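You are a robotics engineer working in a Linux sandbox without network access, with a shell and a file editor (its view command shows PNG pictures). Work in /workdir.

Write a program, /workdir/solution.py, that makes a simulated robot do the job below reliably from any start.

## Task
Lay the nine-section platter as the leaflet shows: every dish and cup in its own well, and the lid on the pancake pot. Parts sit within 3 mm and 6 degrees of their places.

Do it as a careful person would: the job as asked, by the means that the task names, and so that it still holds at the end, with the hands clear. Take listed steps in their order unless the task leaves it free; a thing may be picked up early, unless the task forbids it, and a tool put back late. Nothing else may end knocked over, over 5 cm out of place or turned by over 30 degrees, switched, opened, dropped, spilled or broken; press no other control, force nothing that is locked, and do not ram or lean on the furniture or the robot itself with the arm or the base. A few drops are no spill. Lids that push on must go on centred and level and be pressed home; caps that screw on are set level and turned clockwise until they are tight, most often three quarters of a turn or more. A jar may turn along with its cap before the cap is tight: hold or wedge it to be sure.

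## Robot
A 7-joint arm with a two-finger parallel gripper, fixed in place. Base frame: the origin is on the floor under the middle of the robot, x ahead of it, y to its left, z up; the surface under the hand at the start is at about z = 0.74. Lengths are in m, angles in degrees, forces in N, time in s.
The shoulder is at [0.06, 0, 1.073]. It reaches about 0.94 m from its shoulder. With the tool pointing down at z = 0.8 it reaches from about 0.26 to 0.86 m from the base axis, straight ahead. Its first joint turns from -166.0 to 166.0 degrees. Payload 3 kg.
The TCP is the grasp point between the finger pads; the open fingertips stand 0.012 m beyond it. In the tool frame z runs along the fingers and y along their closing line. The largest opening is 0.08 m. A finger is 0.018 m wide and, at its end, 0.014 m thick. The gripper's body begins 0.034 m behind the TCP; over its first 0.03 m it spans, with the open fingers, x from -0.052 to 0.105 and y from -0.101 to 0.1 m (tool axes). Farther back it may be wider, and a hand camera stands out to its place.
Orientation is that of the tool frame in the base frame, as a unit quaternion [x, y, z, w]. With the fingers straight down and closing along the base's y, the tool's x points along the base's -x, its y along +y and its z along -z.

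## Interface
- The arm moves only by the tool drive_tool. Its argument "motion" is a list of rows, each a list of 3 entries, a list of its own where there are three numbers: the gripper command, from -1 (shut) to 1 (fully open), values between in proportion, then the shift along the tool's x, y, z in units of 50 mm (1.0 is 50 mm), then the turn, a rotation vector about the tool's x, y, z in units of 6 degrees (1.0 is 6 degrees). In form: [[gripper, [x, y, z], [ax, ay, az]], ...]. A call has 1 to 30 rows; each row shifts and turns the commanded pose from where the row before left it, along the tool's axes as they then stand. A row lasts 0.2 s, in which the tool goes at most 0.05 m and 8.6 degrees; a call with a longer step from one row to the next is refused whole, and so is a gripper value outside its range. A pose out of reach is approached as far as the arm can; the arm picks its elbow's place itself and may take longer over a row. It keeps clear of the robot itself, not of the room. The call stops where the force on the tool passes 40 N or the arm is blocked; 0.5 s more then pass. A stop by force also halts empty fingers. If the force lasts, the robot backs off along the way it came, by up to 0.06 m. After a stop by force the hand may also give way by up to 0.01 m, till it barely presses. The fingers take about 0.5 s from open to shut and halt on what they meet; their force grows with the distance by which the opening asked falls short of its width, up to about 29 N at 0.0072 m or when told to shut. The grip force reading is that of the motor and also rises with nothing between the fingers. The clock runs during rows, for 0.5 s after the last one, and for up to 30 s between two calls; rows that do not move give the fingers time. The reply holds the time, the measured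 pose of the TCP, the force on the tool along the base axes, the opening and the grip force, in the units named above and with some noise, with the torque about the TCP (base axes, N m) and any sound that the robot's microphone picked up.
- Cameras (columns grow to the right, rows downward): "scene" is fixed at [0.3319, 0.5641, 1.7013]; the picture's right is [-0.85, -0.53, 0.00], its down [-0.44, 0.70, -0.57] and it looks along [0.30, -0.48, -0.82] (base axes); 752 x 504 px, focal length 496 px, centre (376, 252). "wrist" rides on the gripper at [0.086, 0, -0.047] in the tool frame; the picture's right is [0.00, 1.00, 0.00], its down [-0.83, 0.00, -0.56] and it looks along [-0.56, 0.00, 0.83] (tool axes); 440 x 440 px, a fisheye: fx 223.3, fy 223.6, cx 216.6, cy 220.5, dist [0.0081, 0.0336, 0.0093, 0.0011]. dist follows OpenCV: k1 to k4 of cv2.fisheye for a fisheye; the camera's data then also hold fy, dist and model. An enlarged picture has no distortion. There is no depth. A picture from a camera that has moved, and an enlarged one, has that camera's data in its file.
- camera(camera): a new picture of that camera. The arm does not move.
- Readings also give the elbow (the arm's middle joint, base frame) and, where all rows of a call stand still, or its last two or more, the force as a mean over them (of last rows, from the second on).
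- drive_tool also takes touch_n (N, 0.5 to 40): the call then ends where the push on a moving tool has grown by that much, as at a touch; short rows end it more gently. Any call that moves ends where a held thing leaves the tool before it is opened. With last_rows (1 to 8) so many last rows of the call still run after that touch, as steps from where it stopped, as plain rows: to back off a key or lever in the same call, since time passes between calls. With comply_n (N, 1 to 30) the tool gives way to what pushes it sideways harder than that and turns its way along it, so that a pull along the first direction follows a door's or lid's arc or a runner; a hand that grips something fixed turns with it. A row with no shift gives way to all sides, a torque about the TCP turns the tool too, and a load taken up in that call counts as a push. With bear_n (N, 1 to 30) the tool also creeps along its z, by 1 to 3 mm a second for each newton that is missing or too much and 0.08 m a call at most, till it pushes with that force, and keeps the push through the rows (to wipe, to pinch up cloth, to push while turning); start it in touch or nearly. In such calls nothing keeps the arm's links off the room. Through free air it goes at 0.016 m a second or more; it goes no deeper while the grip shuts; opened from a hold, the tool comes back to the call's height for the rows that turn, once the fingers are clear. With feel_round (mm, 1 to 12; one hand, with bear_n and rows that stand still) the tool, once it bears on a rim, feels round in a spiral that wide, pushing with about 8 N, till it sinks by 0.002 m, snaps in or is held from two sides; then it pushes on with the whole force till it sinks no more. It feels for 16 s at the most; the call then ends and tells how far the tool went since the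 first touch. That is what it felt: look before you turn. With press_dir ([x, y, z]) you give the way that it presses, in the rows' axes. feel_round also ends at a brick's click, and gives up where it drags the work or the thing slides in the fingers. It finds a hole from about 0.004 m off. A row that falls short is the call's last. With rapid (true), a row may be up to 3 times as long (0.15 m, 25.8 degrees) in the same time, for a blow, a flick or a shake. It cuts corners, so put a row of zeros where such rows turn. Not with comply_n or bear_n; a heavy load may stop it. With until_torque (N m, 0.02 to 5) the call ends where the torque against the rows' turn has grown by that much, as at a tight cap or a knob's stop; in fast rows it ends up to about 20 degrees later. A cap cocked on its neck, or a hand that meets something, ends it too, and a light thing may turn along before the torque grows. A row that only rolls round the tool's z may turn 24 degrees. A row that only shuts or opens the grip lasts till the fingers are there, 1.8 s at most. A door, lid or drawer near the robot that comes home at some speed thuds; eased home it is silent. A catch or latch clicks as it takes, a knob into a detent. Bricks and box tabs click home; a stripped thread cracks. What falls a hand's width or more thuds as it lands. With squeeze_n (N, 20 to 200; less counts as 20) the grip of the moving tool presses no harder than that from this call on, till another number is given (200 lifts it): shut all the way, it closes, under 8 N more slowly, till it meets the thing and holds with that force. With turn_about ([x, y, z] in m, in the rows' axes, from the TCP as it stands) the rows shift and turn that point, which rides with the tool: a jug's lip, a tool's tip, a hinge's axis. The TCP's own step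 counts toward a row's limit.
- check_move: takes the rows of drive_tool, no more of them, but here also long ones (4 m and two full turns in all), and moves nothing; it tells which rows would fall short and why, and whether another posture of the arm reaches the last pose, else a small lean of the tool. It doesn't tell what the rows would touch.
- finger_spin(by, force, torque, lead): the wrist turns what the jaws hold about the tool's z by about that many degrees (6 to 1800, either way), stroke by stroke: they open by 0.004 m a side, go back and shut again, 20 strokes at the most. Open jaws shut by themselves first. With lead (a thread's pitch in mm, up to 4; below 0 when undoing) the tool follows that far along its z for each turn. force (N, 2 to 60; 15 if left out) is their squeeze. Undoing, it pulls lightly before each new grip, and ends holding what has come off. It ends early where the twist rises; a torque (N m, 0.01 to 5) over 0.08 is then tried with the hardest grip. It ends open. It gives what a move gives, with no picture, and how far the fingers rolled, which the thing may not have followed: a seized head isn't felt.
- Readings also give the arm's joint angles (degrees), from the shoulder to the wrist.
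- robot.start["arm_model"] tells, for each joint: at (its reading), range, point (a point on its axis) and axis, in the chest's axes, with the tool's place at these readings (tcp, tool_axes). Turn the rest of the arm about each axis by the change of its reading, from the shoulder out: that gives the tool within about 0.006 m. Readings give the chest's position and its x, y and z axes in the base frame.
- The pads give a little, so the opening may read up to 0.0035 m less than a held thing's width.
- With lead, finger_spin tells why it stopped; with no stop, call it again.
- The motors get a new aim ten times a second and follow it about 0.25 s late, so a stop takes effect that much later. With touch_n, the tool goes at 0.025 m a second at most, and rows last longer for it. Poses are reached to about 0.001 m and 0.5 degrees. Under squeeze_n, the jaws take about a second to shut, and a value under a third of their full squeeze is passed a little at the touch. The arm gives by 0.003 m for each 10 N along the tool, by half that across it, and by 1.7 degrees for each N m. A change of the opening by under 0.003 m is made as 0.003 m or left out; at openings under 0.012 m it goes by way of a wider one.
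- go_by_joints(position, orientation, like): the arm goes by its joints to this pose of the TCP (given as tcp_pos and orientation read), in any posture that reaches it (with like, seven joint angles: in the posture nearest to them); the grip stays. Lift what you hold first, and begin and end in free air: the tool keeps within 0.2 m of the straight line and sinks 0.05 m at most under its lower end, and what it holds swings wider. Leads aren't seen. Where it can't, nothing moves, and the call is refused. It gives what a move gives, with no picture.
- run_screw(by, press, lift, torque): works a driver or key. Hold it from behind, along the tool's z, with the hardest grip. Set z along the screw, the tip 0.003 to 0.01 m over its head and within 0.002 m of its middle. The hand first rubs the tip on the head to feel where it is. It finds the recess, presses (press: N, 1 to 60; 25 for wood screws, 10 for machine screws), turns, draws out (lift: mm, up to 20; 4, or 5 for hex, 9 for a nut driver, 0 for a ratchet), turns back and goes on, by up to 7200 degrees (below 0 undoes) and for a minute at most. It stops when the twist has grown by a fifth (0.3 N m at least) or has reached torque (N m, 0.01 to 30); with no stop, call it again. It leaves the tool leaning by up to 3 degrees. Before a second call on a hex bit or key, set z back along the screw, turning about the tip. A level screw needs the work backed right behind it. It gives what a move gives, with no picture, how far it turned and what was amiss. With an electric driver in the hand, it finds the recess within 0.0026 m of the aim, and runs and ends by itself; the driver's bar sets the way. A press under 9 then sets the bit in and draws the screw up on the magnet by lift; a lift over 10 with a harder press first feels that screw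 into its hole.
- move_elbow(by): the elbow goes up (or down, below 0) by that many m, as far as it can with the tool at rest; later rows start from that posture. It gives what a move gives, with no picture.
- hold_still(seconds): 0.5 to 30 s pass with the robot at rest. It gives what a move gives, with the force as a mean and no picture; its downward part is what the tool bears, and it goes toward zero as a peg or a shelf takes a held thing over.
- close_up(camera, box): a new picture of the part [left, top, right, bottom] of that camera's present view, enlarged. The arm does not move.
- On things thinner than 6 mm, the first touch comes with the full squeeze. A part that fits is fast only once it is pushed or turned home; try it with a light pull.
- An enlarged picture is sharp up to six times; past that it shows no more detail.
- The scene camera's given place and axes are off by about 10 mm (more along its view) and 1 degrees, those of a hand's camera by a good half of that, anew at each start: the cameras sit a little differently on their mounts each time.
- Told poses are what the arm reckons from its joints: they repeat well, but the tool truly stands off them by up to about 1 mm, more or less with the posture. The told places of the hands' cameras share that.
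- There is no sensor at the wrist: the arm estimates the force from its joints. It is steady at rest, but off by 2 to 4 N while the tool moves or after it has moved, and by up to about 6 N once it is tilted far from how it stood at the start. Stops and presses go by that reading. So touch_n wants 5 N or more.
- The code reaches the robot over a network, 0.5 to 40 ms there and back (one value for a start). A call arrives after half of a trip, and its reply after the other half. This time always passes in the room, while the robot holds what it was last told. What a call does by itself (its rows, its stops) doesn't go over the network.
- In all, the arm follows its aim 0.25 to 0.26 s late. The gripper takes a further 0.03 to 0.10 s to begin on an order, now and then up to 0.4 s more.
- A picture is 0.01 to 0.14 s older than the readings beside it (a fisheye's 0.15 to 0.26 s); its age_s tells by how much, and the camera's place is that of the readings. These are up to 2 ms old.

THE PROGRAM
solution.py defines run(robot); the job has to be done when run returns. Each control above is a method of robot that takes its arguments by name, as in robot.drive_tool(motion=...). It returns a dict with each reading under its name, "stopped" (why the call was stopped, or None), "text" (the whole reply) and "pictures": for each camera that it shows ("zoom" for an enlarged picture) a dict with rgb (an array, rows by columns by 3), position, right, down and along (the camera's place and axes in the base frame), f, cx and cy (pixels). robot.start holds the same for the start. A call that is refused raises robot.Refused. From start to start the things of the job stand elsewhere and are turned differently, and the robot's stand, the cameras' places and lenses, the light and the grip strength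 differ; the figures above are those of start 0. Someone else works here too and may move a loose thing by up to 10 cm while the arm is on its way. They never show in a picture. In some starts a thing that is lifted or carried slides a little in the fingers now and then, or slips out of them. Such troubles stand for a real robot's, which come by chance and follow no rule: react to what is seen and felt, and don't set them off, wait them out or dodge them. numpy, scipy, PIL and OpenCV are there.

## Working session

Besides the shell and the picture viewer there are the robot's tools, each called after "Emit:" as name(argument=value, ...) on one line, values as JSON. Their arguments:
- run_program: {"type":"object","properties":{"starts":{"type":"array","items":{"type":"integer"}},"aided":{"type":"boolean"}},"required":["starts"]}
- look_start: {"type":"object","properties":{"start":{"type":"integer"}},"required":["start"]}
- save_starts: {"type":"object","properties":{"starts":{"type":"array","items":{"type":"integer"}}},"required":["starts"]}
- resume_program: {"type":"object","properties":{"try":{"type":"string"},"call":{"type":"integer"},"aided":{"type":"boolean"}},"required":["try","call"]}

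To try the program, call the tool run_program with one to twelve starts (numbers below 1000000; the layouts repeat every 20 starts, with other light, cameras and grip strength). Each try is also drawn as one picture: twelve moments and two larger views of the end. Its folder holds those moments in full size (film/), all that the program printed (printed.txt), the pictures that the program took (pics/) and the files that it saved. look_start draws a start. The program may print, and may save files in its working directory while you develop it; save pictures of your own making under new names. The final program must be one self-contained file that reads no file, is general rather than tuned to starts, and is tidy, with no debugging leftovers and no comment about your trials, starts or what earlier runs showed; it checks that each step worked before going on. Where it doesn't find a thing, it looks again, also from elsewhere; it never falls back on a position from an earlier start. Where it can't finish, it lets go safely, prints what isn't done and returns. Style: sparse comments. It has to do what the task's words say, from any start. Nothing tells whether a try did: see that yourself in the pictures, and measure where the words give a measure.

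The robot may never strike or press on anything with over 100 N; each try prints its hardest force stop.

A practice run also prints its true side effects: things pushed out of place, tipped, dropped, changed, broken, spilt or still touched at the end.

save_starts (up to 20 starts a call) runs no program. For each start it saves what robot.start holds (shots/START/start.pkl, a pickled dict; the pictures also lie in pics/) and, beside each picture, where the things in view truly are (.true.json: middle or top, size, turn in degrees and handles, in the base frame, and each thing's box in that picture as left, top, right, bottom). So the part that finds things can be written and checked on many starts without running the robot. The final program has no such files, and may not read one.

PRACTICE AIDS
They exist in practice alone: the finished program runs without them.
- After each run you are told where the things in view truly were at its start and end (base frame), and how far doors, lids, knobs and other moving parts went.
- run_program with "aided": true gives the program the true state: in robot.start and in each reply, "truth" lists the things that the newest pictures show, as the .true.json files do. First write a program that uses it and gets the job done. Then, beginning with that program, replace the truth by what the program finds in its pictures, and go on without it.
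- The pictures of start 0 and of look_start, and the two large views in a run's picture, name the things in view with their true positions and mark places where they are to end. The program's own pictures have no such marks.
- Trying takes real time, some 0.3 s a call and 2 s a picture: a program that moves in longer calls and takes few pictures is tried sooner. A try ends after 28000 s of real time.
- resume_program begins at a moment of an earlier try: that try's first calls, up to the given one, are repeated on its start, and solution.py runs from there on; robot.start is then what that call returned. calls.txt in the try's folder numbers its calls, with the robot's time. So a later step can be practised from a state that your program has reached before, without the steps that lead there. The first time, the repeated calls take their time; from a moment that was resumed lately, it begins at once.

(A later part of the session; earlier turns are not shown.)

Emit:
run_program(starts=[40,41,42,43,44,45,46,47,48,49,50,51])

```text
start 40: the program ran to its end; ended at 684 s after 346 calls; force stops 0; side effects: none; picture: runs/020_start40/film.png
truly, at the start (base frame, m): lacquer platter middle [0.587, 0.015, 0.751], turned -22.0 degrees; carrot dish middle [0.633, -0.379, 0.759], turned -92.0 degrees; cucumber dish middle [0.733, 0.447, 0.759], turned -80.0 degrees; beef dish middle [0.725, -0.383, 0.759], turned -92.0 degrees; egg yolk dish middle [0.642, 0.432, 0.759], turned 100.0 degrees; cabbage dish middle [0.73, -0.273, 0.759], turned 88.0 degrees; shrimp dish middle [0.752, 0.339, 0.759], turned 100.0 degrees; mushroom dish middle [0.638, -0.269, 0.759], turned -92.0 degrees; pepper dish middle [0.661, 0.323, 0.759], turned -80.0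 degrees; mustard cup middle [0.534, -0.24, 0.761], turned -2.0 degrees; chilli paste cup middle [0.535, 0.439, 0.761], turned 10.0 degrees; pesto cup middle [0.562, 0.281, 0.761], turned 10.0 degrees; bean paste cup middle [0.527, -0.4, 0.761], turned -2.0 degrees; pancake pot middle [0.53, -0.32, 0.764], turned -2.0 degrees; pancake pot lid middle [0.548, 0.36, 0.759], turned 10.0 degrees
truly, at the end (base frame, m): lacquer platter middle [0.587, 0.015, 0.751], turned -22.0 degrees; carrot dish middle [0.656, -0.013, 0.765], turned -112.0 degrees; cucumber dish middle [0.655, 0.043, 0.765], turned -67.0 degrees; beef dish middle [0.615, 0.083, 0.765], turned -22.0 degrees; egg yolk dish middle [0.558, 0.084, 0.765], turned 23.0 degrees; cabbage dish middle [0.518, 0.044, 0.765], turned 67.0 degrees; shrimp dish middle [0.518, -0.014, 0.765], turned 112.0 degrees; mushroom dish middle [0.558, -0.055, 0.765], turned 158.0 degrees; pepper dish middle [0.616, -0.055, 0.765], turned -157.0 degrees; mustard cup middle [0.641, -0.115, 0.767], turned -91.0 degrees; chilli paste cup middle [0.715, 0.069, 0.767], turned -73.0 degrees; pesto cup middle [0.533, 0.143, 0.767], turned -103.0 degrees; bean paste cup middle [0.457, -0.039, 0.767], turned -100.0 degrees; pancake pot middle [0.586, 0.015, 0.77], turned 111.0 degrees; pancake pot lid middle [0.586, 0.015, 0.798], turned -28.0 degrees
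mustard cup: it slipped out of the fingers
mustard cup: it is held askew and must be set down first
mustard cup: it is held askew and must be set down first
The platter is laid.

start 41: the program ran to its end; ended at 547 s after 285 calls; force stops 0; side effects: none; picture: runs/020_start41/film.png
truly, at the start (base frame, m): lacquer platter middle [0.553, 0.072, 0.751], turned 63.0 degrees; carrot dish middle [0.636, -0.327, 0.759], turned -96.0 degrees; cucumber dish middle [0.761, 0.451, 0.759], turned -92.0 degrees; beef dish middle [0.728, -0.336, 0.759], turned -96.0 degrees; egg yolk dish middle [0.669, 0.454, 0.759], turned 88.0 degrees; cabbage dish middle [0.739, -0.226, 0.759], turned 84.0 degrees; shrimp dish middle [0.758, 0.341, 0.759], turned 88.0 degrees; mushroom dish middle [0.647, -0.217, 0.759], turned -96.0 degrees; pepper dish middle [0.666, 0.344, 0.759], turned -92.0 degrees; mustard cup middle [0.545, -0.182, 0.761], turned -6.0 degrees; chilli paste cup middle [0.565, 0.482, 0.761], turned -2.0 degrees; pesto cup middle [0.56, 0.322, 0.761], turned -2.0 degrees; bean paste cup middle [0.529, -0.341, 0.761], turned -6.0 degrees; pancake pot middle [0.537, -0.262, 0.764], turned -6.0 degrees; pancake pot lid middle [0.562, 0.402, 0.759], turned -2.0 degrees; grey topping tray middle [0.632, -0.271, 0.747], turned -96.0 degrees
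truly, at the end (base frame, m): lacquer platter middle [0.553, 0.072, 0.751], turned 63.0 degrees; carrot dish middle [0.619, 0.039, 0.765], turned -117.0 degrees; cucumber dish middle [0.624, 0.096, 0.765], turned -72.0 degrees; beef dish middle [0.587, 0.139, 0.765], turned -27.0 degrees; egg yolk dish middle [0.531, 0.143, 0.765], turned 18.0 degrees; cabbage dish middle [0.487, 0.106, 0.765], turned 63.0 degrees; shrimp dish middle [0.482, 0.049, 0.765], turned 108.0 degrees; mushroom dish middle [0.519, 0.005, 0.765], turned 153.0 degrees; pepper dish middle [0.577, 0.002, 0.765], turned -162.0 degrees; mustard cup middle [0.598, -0.06, 0.767], turned -17.0 degrees; chilli paste cup middle [0.685, 0.116, 0.767], turned -88.0 degrees; pesto cup middle [0.51, 0.204, 0.767], turned -119.0 degrees; bean paste cup middle [0.421, 0.028, 0.767], turned -93.0 degrees; pancake pot middle [0.554, 0.072, 0.77], turned 57.0 degrees; pancake pot lid middle [0.554, 0.072, 0.798], turned -43.0 degrees; grey topping tray middle [0.632, -0.271, 0.747], turned -96.0 degrees
The platter is laid.

start 42: the program ran to its end; ended at 527 s after 281 calls; force stops 0; side effects: none; picture: runs/020_start42/film.png
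truly, at the start (base frame, m): lacquer platter middle [0.544, 0.063, 0.751], turned -158.0 degrees; carrot dish middle [0.653, -0.331, 0.759], turned -90.0 degrees; cucumber dish middle [0.767, 0.477, 0.759], turned -88.0 degrees; beef dish middle [0.745, -0.331, 0.759], turned -90.0 degrees; egg yolk dish middle [0.675, 0.475, 0.759], turned 92.0 degrees; cabbage dish middle [0.745, -0.221, 0.759], turned 90.0 degrees; shrimp dish middle [0.77, 0.367, 0.759], turned 92.0 degrees; mushroom dish middle [0.653, -0.221, 0.759], turned -90.0 degrees; pepper dish middle [0.678, 0.365, 0.759], turned -88.0 degrees; mustard cup middle [0.548, -0.196, 0.761], turned 0.0 degrees; chilli paste cup middle [0.569, 0.497, 0.761], turned 2.0 degrees; pesto cup middle [0.574, 0.337, 0.761], turned 2.0 degrees; bean paste cup middle [0.548, -0.356, 0.761], turned 0.0 degrees; pancake pot middle [0.548, -0.276, 0.764], turned 0.0 degrees; pancake pot lid middle [0.571, 0.417, 0.759], turned 2.0 degrees; cream topping tray middle [0.666, 0.42, 0.747], turned -88.0 degrees
truly, at the end (base frame, m): lacquer platter middle [0.544, 0.063, 0.751], turned -158.0 degrees; carrot dish middle [0.613, 0.091, 0.765], turned -68.0 degrees; cucumber dish middle [0.572, 0.131, 0.765], turned -22.0 degrees; beef dish middle [0.516, 0.133, 0.765], turned 22.0 degrees; egg yolk dish middle [0.476, 0.092, 0.765], turned 67.0 degrees; cabbage dish middle [0.475, 0.035, 0.765], turned 112.0 degrees; shrimp dish middle [0.515, -0.005, 0.765], turned 157.0 degrees; mushroom dish middle [0.572, -0.007, 0.765], turned -158.0 degrees; pepper dish middle [0.613, 0.035, 0.765], turned -113.0 degrees; mustard cup middle [0.673, 0.01, 0.767], turned -82.0 degrees; chilli paste cup middle [0.597, 0.192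, 0.767], turned -36.0 degrees; pesto cup middle [0.415, 0.117, 0.767], turned -141.0 degrees; bean paste cup middle [0.489, -0.065, 0.767], turned -37.0 degrees; pancake pot middle [0.544, 0.063, 0.77], turned 82.0 degrees; pancake pot lid middle [0.544, 0.063, 0.798], turned -37.0 degrees; cream topping tray middle [0.666, 0.419, 0.747], turned -88.0 degrees
truly, parts that move: rice cooker heat dial turns from 210 (shut) to 0 (open) degrees: 210 at the start, 210 to 210 on the way, 210 at the end
The platter is laid.

start 43: the program ran to its end; ended at 549 s after 292 calls; force stops 0; side effects: none; picture: runs/020_start43/film.png
truly, at the start (base frame, m): lacquer platter middle [0.592, 0.164, 0.751], turned -58.0 degrees; carrot dish middle [0.653, -0.231, 0.759], turned -90.0 degrees; cucumber dish middle [0.738, 0.576, 0.759], turned -88.0 degrees; beef dish middle [0.745, -0.231, 0.759], turned -90.0 degrees; egg yolk dish middle [0.646, 0.573, 0.759], turned 92.0 degrees; cabbage dish middle [0.745, -0.121, 0.759], turned 90.0 degrees; shrimp dish middle [0.741, 0.466, 0.759], turned 92.0 degrees; mushroom dish middle [0.653, -0.121, 0.759], turned -90.0 degrees; pepper dish middle [0.649, 0.463, 0.759], turned -88.0 degrees; mustard cup middle [0.548, -0.096, 0.761], turned 0.0 degrees; chilli paste cup middle [0.54, 0.595, 0.761], turned 2.0 degrees; pesto cup middle [0.545, 0.435, 0.761], turned 2.0 degrees; bean paste cup middle [0.548, -0.256, 0.761], turned 0.0 degrees; pancake pot middle [0.548, -0.176, 0.764], turned 0.0 degrees; pancake pot lid middle [0.542, 0.515, 0.759], turned 2.0 degrees; grey topping tray middle [0.643, -0.176, 0.747], turned -90.0 degrees
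truly, at the end (base frame, m): lacquer platter middle [0.592, 0.164, 0.751], turned -58.0 degrees; carrot dish middle [0.655, 0.204, 0.765], turned -58.0 degrees; cucumber dish middle [0.609, 0.237, 0.765], turned -13.0 degrees; beef dish middle [0.553, 0.227, 0.765], turned 32.0 degrees; egg yolk dish middle [0.52, 0.181, 0.765], turned 77.0 degrees; cabbage dish middle [0.528, 0.125, 0.765], turned 122.0 degrees; shrimp dish middle [0.575, 0.091, 0.765], turned 167.0 degrees; mushroom dish middle [0.631, 0.101, 0.765], turned -148.0 degrees; pepper dish middle [0.664, 0.148, 0.765], turned -103.0 degrees; mustard cup middle [0.727, 0.133, 0.767], turned -71.0 degrees; chilli paste cup middle [0.622, 0.3, 0.767], turned -25.0 degrees; pesto cup middle [0.456, 0.196, 0.767], turned -137.0 degrees; bean paste cup middle [0.56, 0.028, 0.767], turned -27.0 degrees; pancake pot middle [0.592, 0.164, 0.77], turned 33.0 degrees; pancake pot lid middle [0.592, 0.164, 0.798], turned -52.0 degrees; grey topping tray middle [0.643, -0.176, 0.747], turned -90.0 degrees
lid: it slipped out of the fingers
The platter is laid.

start 44: the program ran to its end; ended at 657 s after 342 calls; force stops 0; side effects: none; picture: runs/020_start44/film.png
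truly, at the start (base frame, m): lacquer platter middle [0.617, -0.144, 0.751], turned -28.0 degrees; carrot dish middle [0.653, -0.531, 0.759], turned -90.0 degrees; cucumber dish middle [0.749, 0.289, 0.759], turned -83.0 degrees; beef dish middle [0.745, -0.531, 0.759], turned -90.0 degrees; egg yolk dish middle [0.658, 0.277, 0.759], turned 97.0 degrees; cabbage dish middle [0.745, -0.421, 0.759], turned 90.0 degrees; shrimp dish middle [0.763, 0.18, 0.759], turned 97.0 degrees; mushroom dish middle [0.653, -0.421, 0.759], turned -90.0 degrees; pepper dish middle [0.672, 0.168, 0.759], turned -83.0 degrees; mustard cup middle [0.548, -0.396, 0.761], turned 0.0 degrees; chilli paste cup middle [0.551, 0.288, 0.761], turned 7.0 degrees; pesto cup middle [0.571, 0.13, 0.761], turned 7.0 degrees; bean paste cup middle [0.548, -0.556, 0.761], turned 0.0 degrees; pancake pot middle [0.548, -0.476, 0.764], turned 0.0 degrees; pancake pot lid middle [0.561, 0.209, 0.759], turned 7.0 degrees
truly, at the end (base frame, m): lacquer platter middle [0.617, -0.144, 0.751], turned -28.0 degrees; carrot dish middle [0.683, -0.18, 0.765], turned -118.0 degrees; cucumber dish middle [0.689, -0.122, 0.765], turned -73.0 degrees; beef dish middle [0.652, -0.079, 0.765], turned -28.0 degrees; egg yolk dish middle [0.595, -0.073, 0.765], turned 17.0 degrees; cabbage dish middle [0.551, -0.109, 0.765], turned 61.0 degrees; shrimp dish middle [0.545, -0.166, 0.765], turned 107.0 degrees; mushroom dish middle [0.582, -0.21, 0.765], turned 152.0 degrees; pepper dish middle [0.639, -0.216, 0.765], turned -162.0 degrees; mustard cup middle [0.658, -0.278, 0.767], turned -14.0 degrees; chilli paste cup middle [0.75, -0.103, 0.767], turned -82.0 degrees; pesto cup middle [0.576, -0.011, 0.767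], turned 129.0 degrees; bean paste cup middle [0.483, -0.185, 0.767], turned -118.0 degrees; pancake pot middle [0.617, -0.144, 0.77], turned -148.0 degrees; pancake pot lid middle [0.618, -0.144, 0.798], turned -36.0 degrees
egg yolk dish: it slipped out of the fingers
pesto cup: it slipped out of the fingers
pesto cup: it is held askew and must be set down first
The platter is laid.

start 45: the program ran to its end; ended at 579 s after 320 calls; force stops 0; side effects: none; picture: runs/020_start45/film.png
truly, at the start (base frame, m): lacquer platter middle [0.595, -0.041, 0.751], turned -105.0 degrees; carrot dish middle [0.703, -0.431, 0.759], turned -90.0 degrees; cucumber dish middle [0.79, 0.35, 0.759], turned -92.0 degrees; beef dish middle [0.795, -0.431, 0.759], turned -90.0 degrees; egg yolk dish middle [0.698, 0.354, 0.759], turned 88.0 degrees; cabbage dish middle [0.795, -0.321, 0.759], turned 90.0 degrees; shrimp dish middle [0.786, 0.24, 0.759], turned 88.0 degrees; mushroom dish middle [0.703, -0.321, 0.759], turned -90.0 degrees; pepper dish middle [0.694, 0.244, 0.759], turned -92.0 degrees; mustard cup middle [0.598, -0.296, 0.761], turned 0.0 degrees; chilli paste cup middle [0.594, 0.383, 0.761], turned -2.0 degrees; pesto cup middle [0.588, 0.223, 0.761], turned -2.0 degrees; bean paste cup middle [0.598, -0.456, 0.761], turned 0.0 degrees; pancake pot middle [0.598, -0.376, 0.764], turned 0.0 degrees; pancake pot lid middle [0.591, 0.303, 0.759], turned -2.0 degrees
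truly, at the end (base frame, m): lacquer platter middle [0.595, -0.041, 0.751], turned -105.0 degrees; carrot dish middle [0.667, -0.06, 0.765], turned -106.0 degrees; cucumber dish middle [0.66, -0.004, 0.765], turned -60.0 degrees; beef dish middle [0.616, 0.031, 0.765], turned -15.0 degrees; egg yolk dish middle [0.559, 0.023, 0.765], turned 29.0 degrees; cabbage dish middle [0.523, -0.021, 0.765], turned 74.0 degrees; shrimp dish middle [0.529, -0.077, 0.765], turned 119.0 degrees; mushroom dish middle [0.575, -0.114, 0.765], turned 165.0 degrees; pepper dish middle [0.632, -0.106, 0.765], turned -151.0 degrees; mustard cup middle [0.663, -0.163, 0.767], turned 0.0 degrees; chilli paste cup middle [0.716, 0.028, 0.767], turned -78.0 degrees; pesto cup middle [0.526, 0.081, 0.767], turned 177.0 degrees; bean paste cup middle [0.472, -0.11, 0.767], turned -8.0 degrees; pancake pot middle [0.595, -0.041, 0.77], turned 74.0 degrees; pancake pot lid middle [0.594, -0.04, 0.798], turned -32.0 degrees
bean paste cup: it slipped out of the fingers
bean paste cup: it slipped out of the fingers
The platter is laid.

start 46: the program ran to its end; ended at 587 s after 289 calls; force stops 0; side effects: none; picture: runs/020_start46/film.png
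truly, at the start (base frame, m): lacquer platter middle [0.577, 0.049, 0.751], turned -174.0 degrees; carrot dish middle [0.643, -0.326, 0.759], turned -90.0 degrees; cucumber dish middle [0.763, 0.472, 0.759], turned -90.0 degrees; beef dish middle [0.735, -0.327, 0.759], turned -90.0 degrees; egg yolk dish middle [0.671, 0.471, 0.759], turned 90.0 degrees; cabbage dish middle [0.735, -0.217, 0.759], turned 90.0 degrees; shrimp dish middle [0.764, 0.362, 0.759], turned 90.0 degrees; mushroom dish middle [0.643, -0.216, 0.759], turned -90.0 degrees; pepper dish middle [0.672, 0.361, 0.759], turned -90.0 degrees; mustard cup middle [0.538, -0.191, 0.761], turned 0.0 degrees; chilli paste cup middle [0.566, 0.496, 0.761], turned 0.0 degrees; pesto cup middle [0.567, 0.336, 0.761], turned 0.0 degrees; bean paste cup middle [0.538, -0.351, 0.761], turned 0.0 degrees; pancake pot middle [0.538, -0.271, 0.764], turned 0.0 degrees; pancake pot lid middle [0.566, 0.416, 0.759], turned 0.0 degrees; grey topping tray middle [0.633, -0.271, 0.747], turned -90.0 degrees
truly, at the end (base frame, m): lacquer platter middle [0.577, 0.049, 0.751], turned -174.0 degrees; carrot dish middle [0.651, 0.056, 0.765], turned -85.0 degrees; cucumber dish middle [0.624, 0.107, 0.765], turned -39.0 degrees; beef dish middle [0.57, 0.122, 0.765], turned 5.0 degrees; egg yolk dish middle [0.519, 0.096, 0.765], turned 50.0 degrees; cabbage dish middle [0.503, 0.042, 0.765], turned 95.0 degrees; shrimp dish middle [0.528, -0.009, 0.765], turned 141.0 degrees; mushroom dish middle [0.583, -0.025, 0.765], turned -174.0 degrees; pepper dish middle [0.634, 0.002, 0.765], turned -129.0 degrees; mustard cup middle [0.684, -0.04, 0.767], turned -99.0 degrees; chilli paste cup middle [0.665, 0.156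, 0.767], turned -53.0 degrees; pesto cup middle [0.469, 0.138, 0.767], turned -160.0 degrees; bean paste cup middle [0.488, -0.059, 0.767], turned -24.0 degrees; pancake pot middle [0.578, 0.048, 0.77], turned 21.0 degrees; pancake pot lid middle [0.577, 0.049, 0.798], turned -39.0 degrees; grey topping tray middle [0.633, -0.271, 0.747], turned -90.0 degrees
The platter is laid.

start 47: the program ran to its end; ended at 608 s after 330 calls; force stops 0; side effects: none; picture: runs/020_start47/film.png
truly, at the start (base frame, m): lacquer platter middle [0.625, 0.018, 0.751], turned 42.0 degrees; carrot dish middle [0.703, -0.381, 0.759], turned -90.0 degrees; cucumber dish middle [0.797, 0.401, 0.759], turned -94.0 degrees; beef dish middle [0.795, -0.381, 0.759], turned -90.0 degrees; egg yolk dish middle [0.705, 0.407, 0.759], turned 86.0 degrees; cabbage dish middle [0.795, -0.271, 0.759], turned 90.0 degrees; shrimp dish middle [0.789, 0.291, 0.759], turned 86.0 degrees; mushroom dish middle [0.703, -0.271, 0.759], turned -90.0 degrees; pepper dish middle [0.698, 0.297, 0.759], turned -94.0 degrees; mustard cup middle [0.598, -0.246, 0.761], turned 0.0 degrees; chilli paste cup middle [0.602, 0.439, 0.761], turned -4.0 degrees; pesto cup middle [0.591, 0.279, 0.761], turned -4.0 degrees; bean paste cup middle [0.598, -0.406, 0.761], turned 0.0 degrees; pancake pot middle [0.598, -0.326, 0.764], turned 0.0 degrees; pancake pot lid middle [0.597, 0.359, 0.759], turned -4.0 degrees; cream topping tray middle [0.691, 0.353, 0.747], turned -94.0 degrees
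truly, at the end (base frame, m): lacquer platter middle [0.625, 0.018, 0.751], turned 42.0 degrees; carrot dish middle [0.681, 0.067, 0.765], turned -49.0 degrees; cucumber dish middle [0.629, 0.092, 0.765], turned -3.0 degrees; beef dish middle [0.575, 0.075, 0.765], turned 41.0 degrees; egg yolk dish middle [0.551, 0.023, 0.765], turned 87.0 degrees; cabbage dish middle [0.569, -0.032, 0.765], turned 131.0 degrees; shrimp dish middle [0.62, -0.056, 0.765], turned 177.0 degrees; mushroom dish middle [0.674, -0.039, 0.765], turned -139.0 degrees; pepper dish middle [0.7, 0.014, 0.765], turned -93.0 degrees; mustard cup middle [0.764, 0.009, 0.767], turned -62.0 degrees; chilli paste cup middle [0.633, 0.157, 0.767], turned -22.0 degrees; pesto cup middle [0.486, 0.027, 0.767], turned -127.0 degrees; bean paste cup middle [0.616, -0.122, 0.767], turned -17.0 degrees; pancake pot middle [0.625, 0.018, 0.77], turned 87.0 degrees; pancake pot lid middle [0.625, 0.018, 0.798], turned -39.0 degrees; cream topping tray middle [0.691, 0.355, 0.747], turned -93.0 degrees
carrot dish: it slipped out of the fingers
carrot dish: it slipped out of the fingers
egg yolk dish: it slipped out of the fingers
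The platter is laid.

start 48: the program ran to its end; ended at 785 s after 385 calls; force stops 0; side effects: none; picture: runs/020_start48/film.png
truly, at the start (base frame, m): lacquer platter middle [0.588, 0.007, 0.751], turned 99.0 degrees; carrot dish middle [0.634, -0.429, 0.759], turned -93.0 degrees; cucumber dish middle [0.767, 0.385, 0.759], turned -84.0 degrees; beef dish middle [0.725, -0.434, 0.759], turned -93.0 degrees; egg yolk dish middle [0.675, 0.376, 0.759], turned 96.0 degrees; cabbage dish middle [0.732, -0.324, 0.759], turned 87.0 degrees; shrimp dish middle [0.777, 0.276, 0.759], turned 96.0 degrees; mushroom dish middle [0.64, -0.319, 0.759], turned -93.0 degrees; pepper dish middle [0.686, 0.267, 0.759], turned -84.0 degrees; mustard cup middle [0.537, -0.288, 0.761], turned -3.0 degrees; chilli paste cup middle [0.568, 0.391, 0.761], turned 6.0 degrees; pesto cup middle [0.584, 0.231, 0.761], turned 6.0 degrees; bean paste cup middle [0.527, -0.447, 0.761], turned -3.0 degrees; pancake pot middle [0.532, -0.367, 0.764], turned -3.0 degrees; pancake pot lid middle [0.576, 0.311, 0.759], turned 6.0 degrees; grey topping tray middle [0.627, -0.373, 0.747], turned -93.0 degrees
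truly, at the end (base frame, m): lacquer platter middle [0.588, 0.007, 0.751], turned 99.0 degrees; carrot dish middle [0.662, 0.019, 0.765], turned -81.0 degrees; cucumber dish middle [0.632, 0.068, 0.765], turned -36.0 degrees; beef dish middle [0.577, 0.081, 0.765], turned 8.0 degrees; egg yolk dish middle [0.529, 0.05, 0.765], turned 53.0 degrees; cabbage dish middle [0.514, -0.005, 0.765], turned 99.0 degrees; shrimp dish middle [0.545, -0.053, 0.765], turned 144.0 degrees; mushroom dish middle [0.599, -0.066, 0.765], turned -171.0 degrees; pepper dish middle [0.649, -0.036, 0.765], turned -126.0 degrees; mustard cup middle [0.701, -0.074, 0.767], turned -94.0 degrees; chilli paste cup middle [0.67, 0.121, 0.767], turned 152.0 degrees; pesto cup middle [0.475, 0.089, 0.767], turned -137.0 degrees; bean paste cup middle [0.506, -0.105, 0.767], turned -35.0 degrees; pancake pot middle [0.588, 0.007, 0.77], turned 171.0 degrees; pancake pot lid middle [0.588, 0.007, 0.798], turned -15.0 degrees; grey topping tray middle [0.627, -0.373, 0.747], turned -94.0 degrees
chilli paste cup: it slipped out of the fingers
chilli paste cup: it is held askew and must be set down first
chilli paste cup: it is held askew and must be set down first
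The platter is laid.

start 49: the program ran to its end; ended at 541 s after 282 calls; force stops 0; side effects: none; picture: runs/020_start49/film.png
truly, at the start (base frame, m): lacquer platter middle [0.613, 0.095, 0.751], turned -22.0 degrees; carrot dish middle [0.652, -0.28, 0.759], turned -93.0 degrees; cucumber dish middle [0.727, 0.521, 0.759], turned -89.0 degrees; beef dish middle [0.744, -0.285, 0.759], turned -93.0 degrees; egg yolk dish middle [0.636, 0.519, 0.759], turned 91.0 degrees; cabbage dish middle [0.749, -0.175, 0.759], turned 87.0 degrees; shrimp dish middle [0.729, 0.411, 0.759], turned 91.0 degrees; mushroom dish middle [0.657, -0.17, 0.759], turned -93.0 degrees; pepper dish middle [0.637, 0.409, 0.759], turned -89.0 degrees; mustard cup middle [0.553, -0.141, 0.761], turned -3.0 degrees; chilli paste cup middle [0.53, 0.543, 0.761], turned 1.0 degrees; pesto cup middle [0.533, 0.383, 0.761], turned 1.0 degrees; bean paste cup middle [0.546, -0.3, 0.761], turned -3.0 degrees; pancake pot middle [0.549, -0.221, 0.764], turned -3.0 degrees; pancake pot lid middle [0.531, 0.463, 0.759], turned 1.0 degrees; grey topping tray middle [0.644, -0.225, 0.747], turned -93.0 degrees
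truly, at the end (base frame, m): lacquer platter middle [0.613, 0.095, 0.751], turned -22.0 degrees; carrot dish middle [0.682, 0.069, 0.765], turned -112.0 degrees; cucumber dish middle [0.682, 0.125, 0.765], turned -67.0 degrees; beef dish middle [0.641, 0.165, 0.765], turned -22.0 degrees; egg yolk dish middle [0.583, 0.164, 0.765], turned 23.0 degrees; cabbage dish middle [0.543, 0.123, 0.765], turned 68.0 degrees; shrimp dish middle [0.543, 0.065, 0.765], turned 113.0 degrees; mushroom dish middle [0.585, 0.027, 0.765], turned 159.0 degrees; pepper dish middle [0.642, 0.027, 0.765], turned -156.0 degrees; mustard cup middle [0.668, -0.033, 0.767], turned -10.0 degrees; chilli paste cup middle [0.74, 0.151, 0.767], turned -96.0 degrees; pesto cup middle [0.558, 0.223, 0.767], turned -126.0 degrees; bean paste cup middle [0.484, 0.04, 0.767], turned -100.0 degrees; pancake pot middle [0.613, 0.095, 0.77], turned -159.0 degrees; pancake pot lid middle [0.613, 0.095, 0.798], turned -36.0 degrees; grey topping tray middle [0.644, -0.225, 0.747], turned -93.0 degrees
The platter is laid.

start 50: the program ran to its end; ended at 523 s after 281 calls; force stops 0; side effects: none; picture: runs/020_start50/film.png
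truly, at the start (base frame, m): lacquer platter middle [0.567, 0.088, 0.751], turned 110.0 degrees; carrot dish middle [0.65, -0.281, 0.759], turned -87.0 degrees; cucumber dish middle [0.767, 0.514, 0.759], turned -90.0 degrees; beef dish middle [0.742, -0.276, 0.759], turned -87.0 degrees; egg yolk dish middle [0.675, 0.513, 0.759], turned 90.0 degrees; cabbage dish middle [0.736, -0.167, 0.759], turned 93.0 degrees; shrimp dish middle [0.767, 0.404, 0.759], turned 90.0 degrees; mushroom dish middle [0.644, -0.171, 0.759], turned -87.0 degrees; pepper dish middle [0.675, 0.403, 0.759], turned -90.0 degrees; mustard cup middle [0.538, -0.151, 0.761], turned 3.0 degrees; chilli paste cup middle [0.57, 0.538, 0.761], turned 0.0 degrees; pesto cup middle [0.57, 0.378, 0.761], turned 0.0 degrees; bean paste cup middle [0.546, -0.311, 0.761], turned 3.0 degrees; pancake pot middle [0.542, -0.231, 0.764], turned 3.0 degrees; pancake pot lid middle [0.57, 0.458, 0.759], turned 0.0 degrees; grey topping tray middle [0.637, -0.227, 0.747], turned -87.0 degrees
truly, at the end (base frame, m): lacquer platter middle [0.567, 0.088, 0.751], turned 110.0 degrees; carrot dish middle [0.637, 0.116, 0.765], turned -70.0 degrees; cucumber dish middle [0.598, 0.156, 0.765], turned -24.0 degrees; beef dish middle [0.541, 0.159, 0.765], turned 20.0 degrees; egg yolk dish middle [0.499, 0.12, 0.765], turned 65.0 degrees; cabbage dish middle [0.497, 0.062, 0.765], turned 110.0 degrees; shrimp dish middle [0.535, 0.021, 0.765], turned 155.0 degrees; mushroom dish middle [0.592, 0.017, 0.765], turned -160.0 degrees; pepper dish middle [0.635, 0.057, 0.765], turned -115.0 degrees; mustard cup middle [0.694, 0.031, 0.767], turned -81.0 degrees; chilli paste cup middle [0.624, 0.216, 0.767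], turned -37.0 degrees; pesto cup middle [0.44, 0.147, 0.767], turned -160.0 degrees; bean paste cup middle [0.508, -0.038, 0.767], turned -22.0 degrees; pancake pot middle [0.566, 0.088, 0.77], turned 83.0 degrees; pancake pot lid middle [0.566, 0.088, 0.798], turned -41.0 degrees; grey topping tray middle [0.637, -0.227, 0.747], turned -87.0 degrees
The platter is laid.

start 51: the program ran to its end; ended at 568 s after 311 calls; force stops 0; side effects: none; picture: runs/020_start51/film.png
truly, at the start (base frame, m): lacquer platter middle [0.65, 0.042, 0.751], turned 179.0 degrees; carrot dish middle [0.703, -0.331, 0.759], turned -90.0 degrees; cucumber dish middle [0.786, 0.449, 0.759], turned -94.0 degrees; beef dish middle [0.795, -0.331, 0.759], turned -90.0 degrees; egg yolk dish middle [0.695, 0.456, 0.759], turned 86.0 degrees; cabbage dish middle [0.795, -0.221, 0.759], turned 90.0 degrees; shrimp dish middle [0.778, 0.34, 0.759], turned 86.0 degrees; mushroom dish middle [0.703, -0.221, 0.759], turned -90.0 degrees; pepper dish middle [0.686, 0.346, 0.759], turned -94.0 degrees; mustard cup middle [0.598, -0.196, 0.761], turned 0.0 degrees; chilli paste cup middle [0.592, 0.489, 0.761], turned -4.0 degrees; pesto cup middle [0.58, 0.329, 0.761], turned -4.0 degrees; bean paste cup middle [0.598, -0.356, 0.761], turned 0.0 degrees; pancake pot middle [0.598, -0.276, 0.764], turned 0.0 degrees; pancake pot lid middle [0.586, 0.409, 0.759], turned -4.0 degrees; grey topping tray middle [0.693, -0.276, 0.747], turned -90.0 degrees
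truly, at the end (base frame, m): lacquer platter middle [0.65, 0.042, 0.751], turned 179.0 degrees; carrot dish middle [0.725, 0.04, 0.765], turned -91.0 degrees; cucumber dish middle [0.703, 0.093, 0.765], turned -46.0 degrees; beef dish middle [0.651, 0.117, 0.765], turned -1.0 degrees; egg yolk dish middle [0.599, 0.095, 0.765], turned 44.0 degrees; cabbage dish middle [0.576, 0.043, 0.765], turned 88.0 degrees; shrimp dish middle [0.596, -0.011, 0.765], turned 134.0 degrees; mushroom dish middle [0.648, -0.033, 0.765], turned 179.0 degrees; pepper dish middle [0.703, -0.012, 0.765], turned -136.0 degrees; mustard cup middle [0.747, -0.058, 0.767], turned 29.0 degrees; chilli paste cup middle [0.75, 0.14, 0.767], turned -79.0 degrees; pesto cup middle [0.553, 0.141, 0.767], turned -169.0 degrees; bean paste cup middle [0.55, -0.055, 0.767], turned -31.0 degrees; pancake pot middle [0.65, 0.042, 0.77], turned 106.0 degrees; pancake pot lid middle [0.649, 0.041, 0.798], turned -51.0 degrees; grey topping tray middle [0.693, -0.275, 0.747], turned -90.0 degrees
shrimp dish: it slipped out of the fingers
The platter is laid.
```

```bash
cd /workdir && wc -l solution.py && grep -n "truth\|open(\|hook" solution.py | head; python3 -m py_compile solution.py && echo ok; ls runs | tail -15
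```

```text
1481 solution.py
ok
018_start19
019_start6
019_start8
020_start40
020_start41
020_start42
020_start43
020_start44
020_start45
020_start46
020_start47
020_start48
020_start49
020_start50
020_start51
```

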